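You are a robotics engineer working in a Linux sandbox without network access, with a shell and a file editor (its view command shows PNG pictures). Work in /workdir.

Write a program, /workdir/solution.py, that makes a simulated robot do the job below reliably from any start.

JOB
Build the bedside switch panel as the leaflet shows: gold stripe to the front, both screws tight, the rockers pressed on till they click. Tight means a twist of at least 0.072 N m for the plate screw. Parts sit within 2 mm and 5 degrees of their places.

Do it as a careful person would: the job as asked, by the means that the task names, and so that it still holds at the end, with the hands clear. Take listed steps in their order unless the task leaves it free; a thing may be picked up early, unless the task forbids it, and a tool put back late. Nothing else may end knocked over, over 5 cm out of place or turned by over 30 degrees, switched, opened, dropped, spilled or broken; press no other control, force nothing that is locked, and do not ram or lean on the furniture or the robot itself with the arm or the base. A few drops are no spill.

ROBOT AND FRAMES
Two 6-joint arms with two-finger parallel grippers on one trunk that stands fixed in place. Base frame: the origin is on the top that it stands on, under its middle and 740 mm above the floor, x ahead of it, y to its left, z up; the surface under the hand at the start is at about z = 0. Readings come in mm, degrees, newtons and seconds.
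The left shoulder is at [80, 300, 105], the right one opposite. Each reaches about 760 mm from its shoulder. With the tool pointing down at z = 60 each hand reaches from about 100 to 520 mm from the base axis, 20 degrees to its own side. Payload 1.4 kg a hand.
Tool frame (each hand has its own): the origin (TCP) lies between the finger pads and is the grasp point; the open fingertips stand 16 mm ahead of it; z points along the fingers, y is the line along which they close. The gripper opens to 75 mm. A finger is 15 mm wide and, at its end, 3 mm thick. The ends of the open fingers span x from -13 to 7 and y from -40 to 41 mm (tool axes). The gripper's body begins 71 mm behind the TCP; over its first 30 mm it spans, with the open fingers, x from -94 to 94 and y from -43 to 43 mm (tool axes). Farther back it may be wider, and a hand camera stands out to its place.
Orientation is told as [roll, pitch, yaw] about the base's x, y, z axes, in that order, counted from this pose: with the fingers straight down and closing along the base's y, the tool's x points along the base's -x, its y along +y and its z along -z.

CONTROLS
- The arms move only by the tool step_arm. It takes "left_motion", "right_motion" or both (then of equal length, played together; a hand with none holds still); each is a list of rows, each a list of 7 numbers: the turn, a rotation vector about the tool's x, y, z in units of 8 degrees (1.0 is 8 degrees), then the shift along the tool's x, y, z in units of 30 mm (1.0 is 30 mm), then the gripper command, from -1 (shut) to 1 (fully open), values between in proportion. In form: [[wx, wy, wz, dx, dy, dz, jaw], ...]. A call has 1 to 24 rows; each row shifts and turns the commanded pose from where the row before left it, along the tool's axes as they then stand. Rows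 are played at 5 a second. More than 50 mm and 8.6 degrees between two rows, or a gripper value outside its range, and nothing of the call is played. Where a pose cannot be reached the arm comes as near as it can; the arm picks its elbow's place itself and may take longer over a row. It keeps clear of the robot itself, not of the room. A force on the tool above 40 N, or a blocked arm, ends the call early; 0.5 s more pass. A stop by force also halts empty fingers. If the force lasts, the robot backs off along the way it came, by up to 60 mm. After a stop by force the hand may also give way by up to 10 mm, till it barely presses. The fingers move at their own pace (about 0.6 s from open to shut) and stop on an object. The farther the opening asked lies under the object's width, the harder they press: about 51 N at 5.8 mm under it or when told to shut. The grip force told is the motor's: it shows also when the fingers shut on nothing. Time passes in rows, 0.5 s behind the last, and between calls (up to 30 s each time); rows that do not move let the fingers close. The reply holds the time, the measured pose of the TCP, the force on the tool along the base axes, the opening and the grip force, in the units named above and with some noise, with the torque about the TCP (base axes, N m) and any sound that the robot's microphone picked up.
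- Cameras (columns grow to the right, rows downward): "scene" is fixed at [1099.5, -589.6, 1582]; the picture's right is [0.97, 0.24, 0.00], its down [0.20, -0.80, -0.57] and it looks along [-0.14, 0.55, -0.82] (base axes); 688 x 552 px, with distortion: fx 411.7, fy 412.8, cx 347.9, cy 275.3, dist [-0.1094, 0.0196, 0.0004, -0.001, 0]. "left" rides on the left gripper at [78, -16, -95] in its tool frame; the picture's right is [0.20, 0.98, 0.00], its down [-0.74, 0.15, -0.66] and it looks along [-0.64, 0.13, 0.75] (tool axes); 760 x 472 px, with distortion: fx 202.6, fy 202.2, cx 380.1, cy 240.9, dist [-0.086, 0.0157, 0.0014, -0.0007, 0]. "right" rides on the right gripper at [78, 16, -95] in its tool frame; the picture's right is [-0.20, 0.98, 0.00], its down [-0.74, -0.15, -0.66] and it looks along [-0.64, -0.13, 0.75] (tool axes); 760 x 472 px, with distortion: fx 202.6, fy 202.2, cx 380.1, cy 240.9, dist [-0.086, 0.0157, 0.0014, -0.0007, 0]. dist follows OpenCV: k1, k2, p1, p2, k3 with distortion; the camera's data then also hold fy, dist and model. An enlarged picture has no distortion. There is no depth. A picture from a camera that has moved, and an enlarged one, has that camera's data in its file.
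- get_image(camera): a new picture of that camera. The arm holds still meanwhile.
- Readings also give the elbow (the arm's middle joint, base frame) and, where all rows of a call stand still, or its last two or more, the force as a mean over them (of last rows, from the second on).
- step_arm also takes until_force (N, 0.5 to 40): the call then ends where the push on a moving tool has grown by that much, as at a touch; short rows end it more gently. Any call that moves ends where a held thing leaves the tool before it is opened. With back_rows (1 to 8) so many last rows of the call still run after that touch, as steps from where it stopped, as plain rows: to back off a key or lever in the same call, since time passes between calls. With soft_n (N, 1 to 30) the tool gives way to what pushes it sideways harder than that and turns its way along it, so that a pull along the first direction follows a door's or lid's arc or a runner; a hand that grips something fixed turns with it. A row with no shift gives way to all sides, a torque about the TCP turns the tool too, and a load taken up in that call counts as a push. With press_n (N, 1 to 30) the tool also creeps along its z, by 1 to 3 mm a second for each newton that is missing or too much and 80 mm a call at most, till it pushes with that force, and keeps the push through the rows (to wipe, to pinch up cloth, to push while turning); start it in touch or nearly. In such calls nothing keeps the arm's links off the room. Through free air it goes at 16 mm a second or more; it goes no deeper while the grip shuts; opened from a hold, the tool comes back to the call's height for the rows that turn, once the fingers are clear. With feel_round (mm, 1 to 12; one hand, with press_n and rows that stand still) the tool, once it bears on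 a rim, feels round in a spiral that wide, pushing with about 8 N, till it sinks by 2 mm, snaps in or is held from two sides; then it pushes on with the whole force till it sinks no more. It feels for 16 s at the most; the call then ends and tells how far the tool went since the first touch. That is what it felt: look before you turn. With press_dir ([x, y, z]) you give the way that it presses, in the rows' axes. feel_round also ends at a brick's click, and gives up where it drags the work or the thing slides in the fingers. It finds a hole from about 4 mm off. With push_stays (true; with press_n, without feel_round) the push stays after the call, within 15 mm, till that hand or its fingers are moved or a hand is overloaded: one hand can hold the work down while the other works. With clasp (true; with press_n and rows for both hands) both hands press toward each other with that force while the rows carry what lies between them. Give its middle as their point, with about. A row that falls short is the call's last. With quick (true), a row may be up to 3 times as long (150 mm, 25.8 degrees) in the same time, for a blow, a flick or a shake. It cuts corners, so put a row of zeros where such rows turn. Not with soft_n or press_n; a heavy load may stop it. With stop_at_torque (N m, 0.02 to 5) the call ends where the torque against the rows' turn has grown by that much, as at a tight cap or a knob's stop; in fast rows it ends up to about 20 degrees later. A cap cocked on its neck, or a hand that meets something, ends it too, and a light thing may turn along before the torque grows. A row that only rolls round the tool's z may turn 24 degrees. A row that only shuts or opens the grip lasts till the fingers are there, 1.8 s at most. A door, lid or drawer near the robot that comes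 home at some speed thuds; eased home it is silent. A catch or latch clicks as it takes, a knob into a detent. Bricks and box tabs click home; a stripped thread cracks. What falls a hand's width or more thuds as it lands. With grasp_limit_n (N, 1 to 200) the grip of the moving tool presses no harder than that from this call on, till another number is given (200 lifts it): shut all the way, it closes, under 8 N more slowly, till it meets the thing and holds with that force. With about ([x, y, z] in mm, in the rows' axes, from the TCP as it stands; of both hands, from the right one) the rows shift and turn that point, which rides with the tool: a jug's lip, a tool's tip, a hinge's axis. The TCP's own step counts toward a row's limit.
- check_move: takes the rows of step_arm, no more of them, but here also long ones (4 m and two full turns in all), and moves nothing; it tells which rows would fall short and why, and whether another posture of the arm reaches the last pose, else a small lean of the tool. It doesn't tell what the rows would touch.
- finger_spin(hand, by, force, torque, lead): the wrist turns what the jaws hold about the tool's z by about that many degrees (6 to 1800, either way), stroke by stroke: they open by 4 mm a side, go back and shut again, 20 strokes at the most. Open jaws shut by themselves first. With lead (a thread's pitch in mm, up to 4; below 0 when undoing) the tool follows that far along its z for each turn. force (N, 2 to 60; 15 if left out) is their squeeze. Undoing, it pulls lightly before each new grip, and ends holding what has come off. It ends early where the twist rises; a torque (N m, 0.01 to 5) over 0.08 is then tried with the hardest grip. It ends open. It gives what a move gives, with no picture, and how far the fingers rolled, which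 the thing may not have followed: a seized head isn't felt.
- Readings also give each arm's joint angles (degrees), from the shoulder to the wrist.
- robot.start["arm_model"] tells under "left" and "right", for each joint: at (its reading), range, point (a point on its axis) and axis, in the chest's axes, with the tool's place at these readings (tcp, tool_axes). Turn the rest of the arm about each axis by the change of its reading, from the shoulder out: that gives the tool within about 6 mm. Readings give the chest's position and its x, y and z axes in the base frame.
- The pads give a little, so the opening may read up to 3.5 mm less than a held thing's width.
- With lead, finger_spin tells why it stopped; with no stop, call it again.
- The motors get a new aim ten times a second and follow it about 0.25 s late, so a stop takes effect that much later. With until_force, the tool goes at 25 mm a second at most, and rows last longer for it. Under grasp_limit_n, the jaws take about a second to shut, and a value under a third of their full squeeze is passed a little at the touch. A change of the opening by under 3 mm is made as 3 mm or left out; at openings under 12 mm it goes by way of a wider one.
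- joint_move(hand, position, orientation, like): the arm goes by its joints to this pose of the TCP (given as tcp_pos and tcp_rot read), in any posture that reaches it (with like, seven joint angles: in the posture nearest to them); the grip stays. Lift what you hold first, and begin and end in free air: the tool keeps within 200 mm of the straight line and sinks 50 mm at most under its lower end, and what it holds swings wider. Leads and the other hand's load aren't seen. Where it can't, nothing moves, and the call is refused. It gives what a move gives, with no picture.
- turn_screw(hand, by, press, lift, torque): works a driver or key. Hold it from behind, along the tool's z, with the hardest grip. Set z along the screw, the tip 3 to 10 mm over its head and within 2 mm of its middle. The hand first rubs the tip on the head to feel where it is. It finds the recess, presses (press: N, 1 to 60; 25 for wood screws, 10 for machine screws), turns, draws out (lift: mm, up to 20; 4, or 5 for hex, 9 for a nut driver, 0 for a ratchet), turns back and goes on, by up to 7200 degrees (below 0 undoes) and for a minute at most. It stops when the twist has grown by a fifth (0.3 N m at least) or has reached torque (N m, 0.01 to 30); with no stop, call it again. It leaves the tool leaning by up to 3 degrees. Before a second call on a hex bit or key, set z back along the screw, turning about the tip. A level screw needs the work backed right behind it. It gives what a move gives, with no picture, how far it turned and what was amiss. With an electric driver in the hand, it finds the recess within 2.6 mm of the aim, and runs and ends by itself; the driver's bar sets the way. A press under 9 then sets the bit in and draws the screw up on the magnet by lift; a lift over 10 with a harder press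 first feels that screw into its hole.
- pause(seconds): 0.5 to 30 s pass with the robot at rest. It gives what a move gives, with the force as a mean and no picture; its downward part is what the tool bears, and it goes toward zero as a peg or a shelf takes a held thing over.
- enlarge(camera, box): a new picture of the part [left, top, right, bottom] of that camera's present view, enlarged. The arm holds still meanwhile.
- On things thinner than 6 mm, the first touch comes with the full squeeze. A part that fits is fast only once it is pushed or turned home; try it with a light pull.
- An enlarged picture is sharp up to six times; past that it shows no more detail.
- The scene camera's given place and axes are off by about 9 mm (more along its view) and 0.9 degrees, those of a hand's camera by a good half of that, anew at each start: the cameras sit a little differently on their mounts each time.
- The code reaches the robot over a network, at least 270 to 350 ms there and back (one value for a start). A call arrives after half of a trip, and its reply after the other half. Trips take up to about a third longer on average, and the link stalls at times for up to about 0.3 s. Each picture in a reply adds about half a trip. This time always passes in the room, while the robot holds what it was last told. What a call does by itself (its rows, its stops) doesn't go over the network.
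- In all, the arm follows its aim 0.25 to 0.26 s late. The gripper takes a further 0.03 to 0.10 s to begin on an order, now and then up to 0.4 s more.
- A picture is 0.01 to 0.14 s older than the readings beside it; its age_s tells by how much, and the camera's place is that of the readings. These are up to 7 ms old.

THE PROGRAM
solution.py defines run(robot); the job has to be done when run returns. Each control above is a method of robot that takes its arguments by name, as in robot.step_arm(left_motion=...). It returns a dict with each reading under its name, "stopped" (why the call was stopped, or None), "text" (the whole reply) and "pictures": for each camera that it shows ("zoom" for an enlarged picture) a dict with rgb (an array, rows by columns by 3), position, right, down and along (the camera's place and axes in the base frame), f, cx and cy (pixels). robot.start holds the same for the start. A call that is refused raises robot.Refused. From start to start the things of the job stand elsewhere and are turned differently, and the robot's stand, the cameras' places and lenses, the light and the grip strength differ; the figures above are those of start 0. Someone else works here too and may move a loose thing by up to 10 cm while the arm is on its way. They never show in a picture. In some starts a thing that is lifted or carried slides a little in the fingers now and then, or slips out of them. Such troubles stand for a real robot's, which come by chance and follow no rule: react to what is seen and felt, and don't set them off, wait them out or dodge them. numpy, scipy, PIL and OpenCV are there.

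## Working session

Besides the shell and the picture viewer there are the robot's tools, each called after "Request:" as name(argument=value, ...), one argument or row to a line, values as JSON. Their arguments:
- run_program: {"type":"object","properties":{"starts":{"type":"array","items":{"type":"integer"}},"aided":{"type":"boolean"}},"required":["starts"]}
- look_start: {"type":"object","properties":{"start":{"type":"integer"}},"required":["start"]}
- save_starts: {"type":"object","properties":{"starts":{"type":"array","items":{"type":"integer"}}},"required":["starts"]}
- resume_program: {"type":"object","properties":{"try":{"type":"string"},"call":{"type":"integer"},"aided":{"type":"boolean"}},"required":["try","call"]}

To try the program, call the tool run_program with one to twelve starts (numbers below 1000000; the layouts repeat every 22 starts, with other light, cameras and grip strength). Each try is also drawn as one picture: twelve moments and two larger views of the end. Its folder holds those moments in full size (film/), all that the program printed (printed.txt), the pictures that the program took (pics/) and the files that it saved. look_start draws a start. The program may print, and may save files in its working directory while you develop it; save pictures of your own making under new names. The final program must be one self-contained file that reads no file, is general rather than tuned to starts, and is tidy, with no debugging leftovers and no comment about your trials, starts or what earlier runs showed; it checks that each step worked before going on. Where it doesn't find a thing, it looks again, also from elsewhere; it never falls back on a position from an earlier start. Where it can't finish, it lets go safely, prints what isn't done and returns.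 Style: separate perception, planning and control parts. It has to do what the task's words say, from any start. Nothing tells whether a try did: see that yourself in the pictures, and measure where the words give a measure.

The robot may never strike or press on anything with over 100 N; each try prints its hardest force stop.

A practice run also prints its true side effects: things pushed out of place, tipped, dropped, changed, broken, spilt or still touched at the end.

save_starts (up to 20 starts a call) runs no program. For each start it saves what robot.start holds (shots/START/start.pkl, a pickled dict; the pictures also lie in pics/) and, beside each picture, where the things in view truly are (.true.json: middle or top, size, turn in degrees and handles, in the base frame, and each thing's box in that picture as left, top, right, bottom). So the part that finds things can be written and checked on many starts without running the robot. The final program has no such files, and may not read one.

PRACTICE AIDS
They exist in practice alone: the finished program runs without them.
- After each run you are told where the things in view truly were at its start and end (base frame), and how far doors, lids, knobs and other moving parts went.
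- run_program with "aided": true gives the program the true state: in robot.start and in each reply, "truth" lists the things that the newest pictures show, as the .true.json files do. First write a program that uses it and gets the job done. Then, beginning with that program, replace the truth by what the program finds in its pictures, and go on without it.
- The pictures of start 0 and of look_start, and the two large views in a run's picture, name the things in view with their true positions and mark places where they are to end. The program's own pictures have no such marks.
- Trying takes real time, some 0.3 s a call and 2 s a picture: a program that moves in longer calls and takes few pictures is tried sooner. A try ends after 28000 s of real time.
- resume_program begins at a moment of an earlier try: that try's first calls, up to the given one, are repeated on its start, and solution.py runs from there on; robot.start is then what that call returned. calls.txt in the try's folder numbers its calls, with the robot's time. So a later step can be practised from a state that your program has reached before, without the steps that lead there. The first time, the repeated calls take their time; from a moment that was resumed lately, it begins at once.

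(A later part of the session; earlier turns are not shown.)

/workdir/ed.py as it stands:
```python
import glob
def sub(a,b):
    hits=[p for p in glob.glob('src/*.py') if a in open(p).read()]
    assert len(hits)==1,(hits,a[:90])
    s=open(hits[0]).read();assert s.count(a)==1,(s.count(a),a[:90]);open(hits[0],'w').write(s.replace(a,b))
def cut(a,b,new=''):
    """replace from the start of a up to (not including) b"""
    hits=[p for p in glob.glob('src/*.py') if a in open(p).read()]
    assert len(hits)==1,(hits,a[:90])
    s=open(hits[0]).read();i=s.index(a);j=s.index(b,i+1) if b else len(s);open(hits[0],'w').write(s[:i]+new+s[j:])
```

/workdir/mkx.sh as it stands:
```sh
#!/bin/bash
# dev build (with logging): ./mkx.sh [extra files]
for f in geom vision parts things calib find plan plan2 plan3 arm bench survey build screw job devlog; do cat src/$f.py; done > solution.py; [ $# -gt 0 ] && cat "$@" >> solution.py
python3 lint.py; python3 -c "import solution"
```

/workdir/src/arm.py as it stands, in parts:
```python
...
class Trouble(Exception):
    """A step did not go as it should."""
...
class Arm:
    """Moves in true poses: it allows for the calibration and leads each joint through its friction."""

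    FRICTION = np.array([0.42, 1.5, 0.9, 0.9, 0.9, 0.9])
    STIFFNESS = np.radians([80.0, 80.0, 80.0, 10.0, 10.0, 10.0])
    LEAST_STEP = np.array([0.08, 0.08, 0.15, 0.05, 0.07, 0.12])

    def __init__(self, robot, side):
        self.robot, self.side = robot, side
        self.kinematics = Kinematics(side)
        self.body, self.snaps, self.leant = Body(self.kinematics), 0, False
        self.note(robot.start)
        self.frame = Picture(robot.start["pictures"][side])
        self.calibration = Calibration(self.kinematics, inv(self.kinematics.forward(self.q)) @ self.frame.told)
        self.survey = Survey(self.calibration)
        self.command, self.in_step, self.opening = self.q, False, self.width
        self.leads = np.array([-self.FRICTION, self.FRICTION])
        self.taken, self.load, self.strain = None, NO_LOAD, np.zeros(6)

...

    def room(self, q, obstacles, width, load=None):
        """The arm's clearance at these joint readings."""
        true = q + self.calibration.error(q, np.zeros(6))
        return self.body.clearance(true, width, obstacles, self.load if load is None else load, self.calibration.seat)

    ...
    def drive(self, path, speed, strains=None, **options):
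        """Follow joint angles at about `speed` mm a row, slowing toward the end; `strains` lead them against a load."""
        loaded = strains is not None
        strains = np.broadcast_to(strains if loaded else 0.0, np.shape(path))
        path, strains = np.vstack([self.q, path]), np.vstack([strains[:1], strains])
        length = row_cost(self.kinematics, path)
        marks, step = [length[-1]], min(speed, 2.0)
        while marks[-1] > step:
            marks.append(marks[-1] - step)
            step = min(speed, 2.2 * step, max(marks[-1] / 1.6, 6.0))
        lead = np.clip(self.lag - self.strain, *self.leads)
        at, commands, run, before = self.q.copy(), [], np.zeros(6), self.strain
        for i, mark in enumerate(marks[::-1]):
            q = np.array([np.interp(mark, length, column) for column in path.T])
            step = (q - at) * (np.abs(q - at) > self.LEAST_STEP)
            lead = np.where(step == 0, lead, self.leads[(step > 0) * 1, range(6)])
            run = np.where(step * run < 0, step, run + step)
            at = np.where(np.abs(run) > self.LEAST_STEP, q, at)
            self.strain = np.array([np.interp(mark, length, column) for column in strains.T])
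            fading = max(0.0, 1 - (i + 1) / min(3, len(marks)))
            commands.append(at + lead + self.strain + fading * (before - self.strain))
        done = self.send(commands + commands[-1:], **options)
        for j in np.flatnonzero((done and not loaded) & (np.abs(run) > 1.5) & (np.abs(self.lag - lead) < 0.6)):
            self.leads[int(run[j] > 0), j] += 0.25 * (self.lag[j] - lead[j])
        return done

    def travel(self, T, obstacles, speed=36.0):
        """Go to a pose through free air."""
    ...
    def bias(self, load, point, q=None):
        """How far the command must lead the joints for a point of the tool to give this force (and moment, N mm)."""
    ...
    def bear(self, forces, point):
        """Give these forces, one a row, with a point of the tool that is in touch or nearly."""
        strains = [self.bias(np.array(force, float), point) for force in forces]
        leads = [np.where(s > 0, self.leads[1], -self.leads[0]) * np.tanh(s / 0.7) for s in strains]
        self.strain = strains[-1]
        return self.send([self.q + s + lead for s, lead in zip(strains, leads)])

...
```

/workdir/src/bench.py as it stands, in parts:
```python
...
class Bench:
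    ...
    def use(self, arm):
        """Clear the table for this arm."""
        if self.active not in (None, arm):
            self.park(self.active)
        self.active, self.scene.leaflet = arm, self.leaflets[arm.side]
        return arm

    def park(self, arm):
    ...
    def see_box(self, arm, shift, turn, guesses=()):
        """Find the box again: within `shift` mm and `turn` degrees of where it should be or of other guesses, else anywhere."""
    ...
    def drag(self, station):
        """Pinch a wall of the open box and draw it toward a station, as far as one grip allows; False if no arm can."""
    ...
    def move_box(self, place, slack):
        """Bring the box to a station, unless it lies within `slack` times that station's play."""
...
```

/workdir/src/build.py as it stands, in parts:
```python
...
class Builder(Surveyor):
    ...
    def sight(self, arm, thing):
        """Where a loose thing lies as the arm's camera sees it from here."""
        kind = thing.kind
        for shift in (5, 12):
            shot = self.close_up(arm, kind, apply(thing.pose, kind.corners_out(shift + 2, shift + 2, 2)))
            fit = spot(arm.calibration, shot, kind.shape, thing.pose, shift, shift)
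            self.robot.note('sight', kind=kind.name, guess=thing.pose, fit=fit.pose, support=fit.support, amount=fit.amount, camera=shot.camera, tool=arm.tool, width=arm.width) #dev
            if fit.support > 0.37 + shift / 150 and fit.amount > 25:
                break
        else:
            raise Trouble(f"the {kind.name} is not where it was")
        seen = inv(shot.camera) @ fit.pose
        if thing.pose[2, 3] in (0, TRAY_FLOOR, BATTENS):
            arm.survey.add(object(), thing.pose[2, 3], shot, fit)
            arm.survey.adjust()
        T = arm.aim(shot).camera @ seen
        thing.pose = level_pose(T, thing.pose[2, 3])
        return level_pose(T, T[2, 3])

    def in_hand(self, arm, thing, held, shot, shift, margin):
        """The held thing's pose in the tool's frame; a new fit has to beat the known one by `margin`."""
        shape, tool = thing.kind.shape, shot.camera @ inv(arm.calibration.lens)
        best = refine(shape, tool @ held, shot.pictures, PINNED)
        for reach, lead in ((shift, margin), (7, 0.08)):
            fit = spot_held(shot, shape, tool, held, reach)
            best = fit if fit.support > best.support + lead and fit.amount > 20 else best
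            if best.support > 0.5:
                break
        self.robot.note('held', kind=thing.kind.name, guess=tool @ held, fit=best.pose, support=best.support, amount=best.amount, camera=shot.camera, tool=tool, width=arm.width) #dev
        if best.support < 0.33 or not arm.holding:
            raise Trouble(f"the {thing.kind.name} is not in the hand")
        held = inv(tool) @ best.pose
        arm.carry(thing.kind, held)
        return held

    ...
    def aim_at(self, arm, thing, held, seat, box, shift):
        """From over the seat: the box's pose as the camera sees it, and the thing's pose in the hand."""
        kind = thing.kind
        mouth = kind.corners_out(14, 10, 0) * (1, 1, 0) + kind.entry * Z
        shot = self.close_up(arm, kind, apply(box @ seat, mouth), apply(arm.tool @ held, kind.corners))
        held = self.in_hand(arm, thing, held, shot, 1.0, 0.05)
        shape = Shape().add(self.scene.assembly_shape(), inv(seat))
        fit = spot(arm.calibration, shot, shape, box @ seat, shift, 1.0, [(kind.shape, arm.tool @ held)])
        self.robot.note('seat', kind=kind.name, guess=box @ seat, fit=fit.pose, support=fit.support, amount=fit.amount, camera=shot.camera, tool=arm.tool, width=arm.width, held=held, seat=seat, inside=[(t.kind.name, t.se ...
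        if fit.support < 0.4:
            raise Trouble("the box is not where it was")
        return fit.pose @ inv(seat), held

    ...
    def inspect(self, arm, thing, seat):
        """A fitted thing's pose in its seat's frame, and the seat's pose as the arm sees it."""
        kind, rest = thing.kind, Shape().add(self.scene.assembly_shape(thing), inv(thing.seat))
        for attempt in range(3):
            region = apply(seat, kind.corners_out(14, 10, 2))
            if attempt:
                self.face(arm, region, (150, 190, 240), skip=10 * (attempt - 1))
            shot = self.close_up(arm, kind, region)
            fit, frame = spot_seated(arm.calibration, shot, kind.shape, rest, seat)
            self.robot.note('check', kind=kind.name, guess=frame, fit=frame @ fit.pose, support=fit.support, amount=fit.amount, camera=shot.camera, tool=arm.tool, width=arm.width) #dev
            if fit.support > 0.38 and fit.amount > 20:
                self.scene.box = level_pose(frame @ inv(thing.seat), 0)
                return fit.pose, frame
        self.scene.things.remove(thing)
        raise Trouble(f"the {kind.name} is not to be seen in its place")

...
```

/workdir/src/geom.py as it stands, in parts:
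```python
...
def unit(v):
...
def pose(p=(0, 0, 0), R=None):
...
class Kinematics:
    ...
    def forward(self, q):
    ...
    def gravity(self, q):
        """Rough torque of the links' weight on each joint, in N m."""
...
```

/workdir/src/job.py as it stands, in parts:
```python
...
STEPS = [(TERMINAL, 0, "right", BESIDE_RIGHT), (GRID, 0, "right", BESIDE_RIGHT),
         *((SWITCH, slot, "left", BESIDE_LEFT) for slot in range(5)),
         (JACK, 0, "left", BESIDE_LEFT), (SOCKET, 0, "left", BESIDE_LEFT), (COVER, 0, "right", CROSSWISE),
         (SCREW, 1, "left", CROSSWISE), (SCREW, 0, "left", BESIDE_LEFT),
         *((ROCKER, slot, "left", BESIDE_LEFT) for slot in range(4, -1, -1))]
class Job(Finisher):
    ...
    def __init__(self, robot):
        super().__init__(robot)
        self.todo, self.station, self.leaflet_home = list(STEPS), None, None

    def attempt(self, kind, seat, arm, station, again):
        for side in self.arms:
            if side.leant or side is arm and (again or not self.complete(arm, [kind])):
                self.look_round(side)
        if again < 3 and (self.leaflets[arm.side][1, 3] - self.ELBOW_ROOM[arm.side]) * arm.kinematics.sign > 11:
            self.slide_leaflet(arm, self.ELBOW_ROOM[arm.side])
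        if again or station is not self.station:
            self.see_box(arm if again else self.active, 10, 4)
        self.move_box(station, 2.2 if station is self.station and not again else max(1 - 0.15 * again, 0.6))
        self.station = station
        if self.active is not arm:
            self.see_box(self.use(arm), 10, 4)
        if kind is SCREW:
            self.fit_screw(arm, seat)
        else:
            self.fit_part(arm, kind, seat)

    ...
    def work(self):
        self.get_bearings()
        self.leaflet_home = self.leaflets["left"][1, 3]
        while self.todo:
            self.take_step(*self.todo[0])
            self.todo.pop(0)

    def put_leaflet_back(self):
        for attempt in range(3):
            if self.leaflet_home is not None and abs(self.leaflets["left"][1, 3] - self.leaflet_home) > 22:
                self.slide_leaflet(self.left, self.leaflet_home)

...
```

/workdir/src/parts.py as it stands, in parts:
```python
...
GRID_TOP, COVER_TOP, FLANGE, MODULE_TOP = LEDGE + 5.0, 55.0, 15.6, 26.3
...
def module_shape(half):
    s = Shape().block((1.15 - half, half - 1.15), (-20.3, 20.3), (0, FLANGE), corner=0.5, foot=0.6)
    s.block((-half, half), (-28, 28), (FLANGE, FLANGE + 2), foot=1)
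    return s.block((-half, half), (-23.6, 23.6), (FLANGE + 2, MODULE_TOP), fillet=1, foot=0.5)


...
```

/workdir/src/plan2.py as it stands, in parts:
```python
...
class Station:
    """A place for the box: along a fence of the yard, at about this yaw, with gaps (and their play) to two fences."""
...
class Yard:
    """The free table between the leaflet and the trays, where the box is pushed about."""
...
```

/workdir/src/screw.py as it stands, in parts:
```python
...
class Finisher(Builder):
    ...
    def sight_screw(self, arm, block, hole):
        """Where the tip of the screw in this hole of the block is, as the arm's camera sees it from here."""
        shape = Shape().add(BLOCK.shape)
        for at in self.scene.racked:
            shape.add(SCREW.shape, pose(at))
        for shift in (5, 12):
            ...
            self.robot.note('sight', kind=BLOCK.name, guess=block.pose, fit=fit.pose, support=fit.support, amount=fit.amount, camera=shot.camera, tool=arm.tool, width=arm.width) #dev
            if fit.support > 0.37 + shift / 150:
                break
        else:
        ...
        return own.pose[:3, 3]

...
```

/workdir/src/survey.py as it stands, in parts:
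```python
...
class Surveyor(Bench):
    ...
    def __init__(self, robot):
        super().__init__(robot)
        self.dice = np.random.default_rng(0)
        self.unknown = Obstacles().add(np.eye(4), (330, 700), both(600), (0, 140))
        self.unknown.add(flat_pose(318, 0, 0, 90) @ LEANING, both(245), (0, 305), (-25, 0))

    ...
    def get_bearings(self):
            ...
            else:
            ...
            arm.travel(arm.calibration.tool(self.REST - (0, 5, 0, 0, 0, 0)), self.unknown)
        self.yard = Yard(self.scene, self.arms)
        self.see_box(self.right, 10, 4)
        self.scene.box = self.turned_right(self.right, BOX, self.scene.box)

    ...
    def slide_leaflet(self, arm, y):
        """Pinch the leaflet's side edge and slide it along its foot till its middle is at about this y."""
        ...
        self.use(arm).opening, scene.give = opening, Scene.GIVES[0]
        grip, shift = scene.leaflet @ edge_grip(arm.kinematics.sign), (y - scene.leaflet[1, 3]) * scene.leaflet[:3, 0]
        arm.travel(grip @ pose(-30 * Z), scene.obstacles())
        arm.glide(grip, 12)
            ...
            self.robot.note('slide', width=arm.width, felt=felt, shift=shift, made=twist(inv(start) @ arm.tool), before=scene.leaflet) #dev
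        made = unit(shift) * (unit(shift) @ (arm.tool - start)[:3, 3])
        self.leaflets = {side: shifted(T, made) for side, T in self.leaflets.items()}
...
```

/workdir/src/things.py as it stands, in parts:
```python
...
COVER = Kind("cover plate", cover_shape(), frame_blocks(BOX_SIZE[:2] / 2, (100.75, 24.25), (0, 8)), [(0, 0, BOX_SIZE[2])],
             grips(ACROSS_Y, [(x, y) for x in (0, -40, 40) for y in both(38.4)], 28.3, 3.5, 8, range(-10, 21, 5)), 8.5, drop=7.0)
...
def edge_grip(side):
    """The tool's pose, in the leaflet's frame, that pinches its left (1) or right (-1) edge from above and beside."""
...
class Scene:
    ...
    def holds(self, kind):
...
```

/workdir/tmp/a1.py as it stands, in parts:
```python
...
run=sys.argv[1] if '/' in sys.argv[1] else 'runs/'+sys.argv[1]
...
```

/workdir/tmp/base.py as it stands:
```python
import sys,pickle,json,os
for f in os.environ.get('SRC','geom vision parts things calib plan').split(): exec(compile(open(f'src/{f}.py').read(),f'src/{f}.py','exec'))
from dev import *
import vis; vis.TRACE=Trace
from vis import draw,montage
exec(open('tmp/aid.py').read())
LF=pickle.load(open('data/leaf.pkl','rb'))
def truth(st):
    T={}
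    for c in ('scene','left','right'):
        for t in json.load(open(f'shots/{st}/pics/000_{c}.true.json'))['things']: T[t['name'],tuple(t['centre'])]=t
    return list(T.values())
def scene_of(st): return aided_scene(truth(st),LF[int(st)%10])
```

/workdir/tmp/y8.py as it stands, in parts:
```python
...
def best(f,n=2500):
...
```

```bash
cd /workdir
cat > tmp/e1.py <<'E'
from ed import *
sub('''    FRICTION = np.array([0.42, 1.5, 0.9, 0.9, 0.9, 0.9])
''','''    FRICTION = np.array([[0.4, 0.42, 0.45, 0.85, 0.8, 0.85], [0, 0.115, 0.11, 0, 0, 0]])  # degrees, and more for each N m
''')
sub('''        self.leads = np.array([-self.FRICTION, self.FRICTION])
''','''        self.trim = np.zeros((2, 6))
''')
sub('''    def room(self, q, obstacles, width, load=None):''','''    def leads(self, q):
        """How far the command must lead each joint to move it backward, and forward."""
        return self.trim + np.outer((-1, 1), self.FRICTION[0] + self.FRICTION[1] * np.abs(self.kinematics.gravity(q)))

    def room(self, q, obstacles, width, load=None):''')
sub('''        lead = np.clip(self.lag - self.strain, *self.leads)
''','''        leads = self.leads(path[-1])
        lead = np.clip(self.lag - self.strain, *leads)
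''')
sub("lead = np.where(step == 0, lead, self.leads[(step > 0) * 1, range(6)])","lead = np.where(step == 0, lead, leads[(step > 0) * 1, range(6)])")
sub("self.leads[int(run[j] > 0), j] += 0.25","self.trim[int(run[j] > 0), j] += 0.25")
sub('''        strains = [self.bias(np.array(force, float), point) for force in forces]
        leads = [np.where(s > 0, self.leads[1], -self.leads[0]) * np.tanh(s / 0.7) for s in strains]
''','''        strains, (back, forth) = [self.bias(np.array(force, float), point) for force in forces], self.leads(self.q)
        leads = [np.where(s > 0, forth, -back) * np.tanh(s / 0.7) for s in strains]
''')
sub('''        if self.active not in (None, arm):
            self.park(self.active)
''','''        if self.active not in (None, arm):
            self.park(self.active)
        arm.in_step &= self.active is arm
''')
sub('''"""Clear the table for this arm."""''','''"""Clear the table for this arm, whose commanded pose may have changed while the other one worked."""''')
cut('''        grip, shift = scene.leaflet @ edge_grip''','''        arm.travel(grip @ pose(-30''','''        home, edge = self.homes[arm.side], edge_grip(arm.kinematics.sign)
        grip = scene.leaflet @ edge
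        shift = (home @ pose((y - home[1, 3]) * X) @ edge - grip)[:3, 3]
''')
sub("made = unit(shift) * (unit(shift) @ (arm.tool - start)[:3, 3])","made = (arm.tool - start)[:3, 3] * (1, 1, 0)")
sub('''        self.yard = Yard(self.scene, self.arms)
        self.see_box(self.right''','''        self.yard, self.homes = Yard(self.scene, self.arms), dict(self.leaflets)
        self.see_box(self.right''')
sub('''        self.dice = np.random.default_rng(0)
        self.unknown''','''        self.dice, self.homes = np.random.default_rng(0), {}
        self.unknown''')
sub('''        self.todo, self.station, self.leaflet_home = list(STEPS), None, None
''','''        self.todo, self.station = list(STEPS), None
''')
sub('''        self.leaflet_home = self.leaflets["left"][1, 3]
''','')
sub('''            if self.leaflet_home is not None and abs(self.leaflets["left"][1, 3] - self.leaflet_home) > 22:
                self.slide_leaflet(self.left, self.leaflet_home)''','''            if self.homes and np.linalg.norm((self.leaflets["left"] - self.homes["left"])[:2, 3]) > 24:
                self.slide_leaflet(self.left, self.homes["left"][1, 3])''')
cut('''        if again < 3 and (self.leaflets''','''        self.move_box(station, 2.2''','''        if again or station is not self.station:
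            self.see_box(arm if again else self.active, 10, 4)
        if again < 3 and (self.leaflets[arm.side][1, 3] - self.ELBOW_ROOM[arm.side]) * arm.kinematics.sign > 11:
            if self.station not in (None, station) and not self.scene.holds(COVER):
                self.drag(Station(self.yard, *station))
            self.slide_leaflet(arm, self.ELBOW_ROOM[arm.side])
''')
sub('''            if fit.support > 0.37 + shift / 150 and fit.amount > 25:''','''            if fit.support > 0.28 + shift / 200 and fit.amount > 25:''')
sub('''            if fit.support > 0.37 + shift / 150:''','''            if fit.support > 0.28 + shift / 200:''')
sub("if best.support < 0.33 or not arm.holding:","if best.support < 0.27 or not arm.holding:")
sub('''        if fit.support < 0.4:
            raise Trouble("the box is not where''','''        if fit.support < 0.34:
            raise Trouble("the box is not where''')
sub("if fit.support > 0.38 and fit.amount > 20:","if fit.support > 0.36 - 0.04 * attempt and fit.amount > 20:")
sub("(-20.3, 20.3), (0, FLANGE), corner=0.5","(-20.3, 20.3), (1, FLANGE), corner=0.5")
E
./py tmp/e1.py; ./mkx.sh;  ./py tmp/a1.py 032_start19 466 490 slide,find | cut -c1-200
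```

```text
used once: ['__getattr__', '_os', 'checkpoint', 'heapq', 'least_squares', 'on_level', 'persistent_id', 'persistent_load', 'restore', 'tilt_of']
475 slide width=2.70 felt=0.00 shift=(1.0 -22.7 -0.0) made=(20.9 8.9 22.7 -0.7 0.0 -0.3) before=(298.5 -22.5 0.0 92.5)
487 find what=tray fit=(475.2 314.7 -0.3 89.6) support=0.63
487 find what=leaflet fit=(284.3 -53.5 0.2 93.4) support=0.67
```

Request:
run_program(
  starts=[41],
)

```text
start 41: the simulator could not run this start; take another
```

```bash
cd /workdir; ls; wc -l src/*.py; cat mkx.sh
```

```text
data
dev.py
ed.py
lint.py
mk.sh
mkx.sh
montage.py
pics
py
runs
shots
show.py
solution.py
src
start0
tmp
vis.py
   263 src/arm.py
   147 src/bench.py
   236 src/build.py
   172 src/calib.py
    37 src/devlog.py
   115 src/find.py
   180 src/geom.py
    87 src/job.py
   148 src/parts.py
   109 src/plan.py
   220 src/plan2.py
   114 src/plan3.py
   198 src/screw.py
   182 src/survey.py
   185 src/things.py
   351 src/vision.py
  2744 total
#!/bin/bash
# dev build (with logging): ./mkx.sh [extra files]
for f in geom vision parts things calib find plan plan2 plan3 arm bench survey build screw job devlog; do cat src/$f.py; done > solution.py; [ $# -gt 0 ] && cat "$@" >> solution.py
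python3 lint.py; python3 -c "import solution"
```

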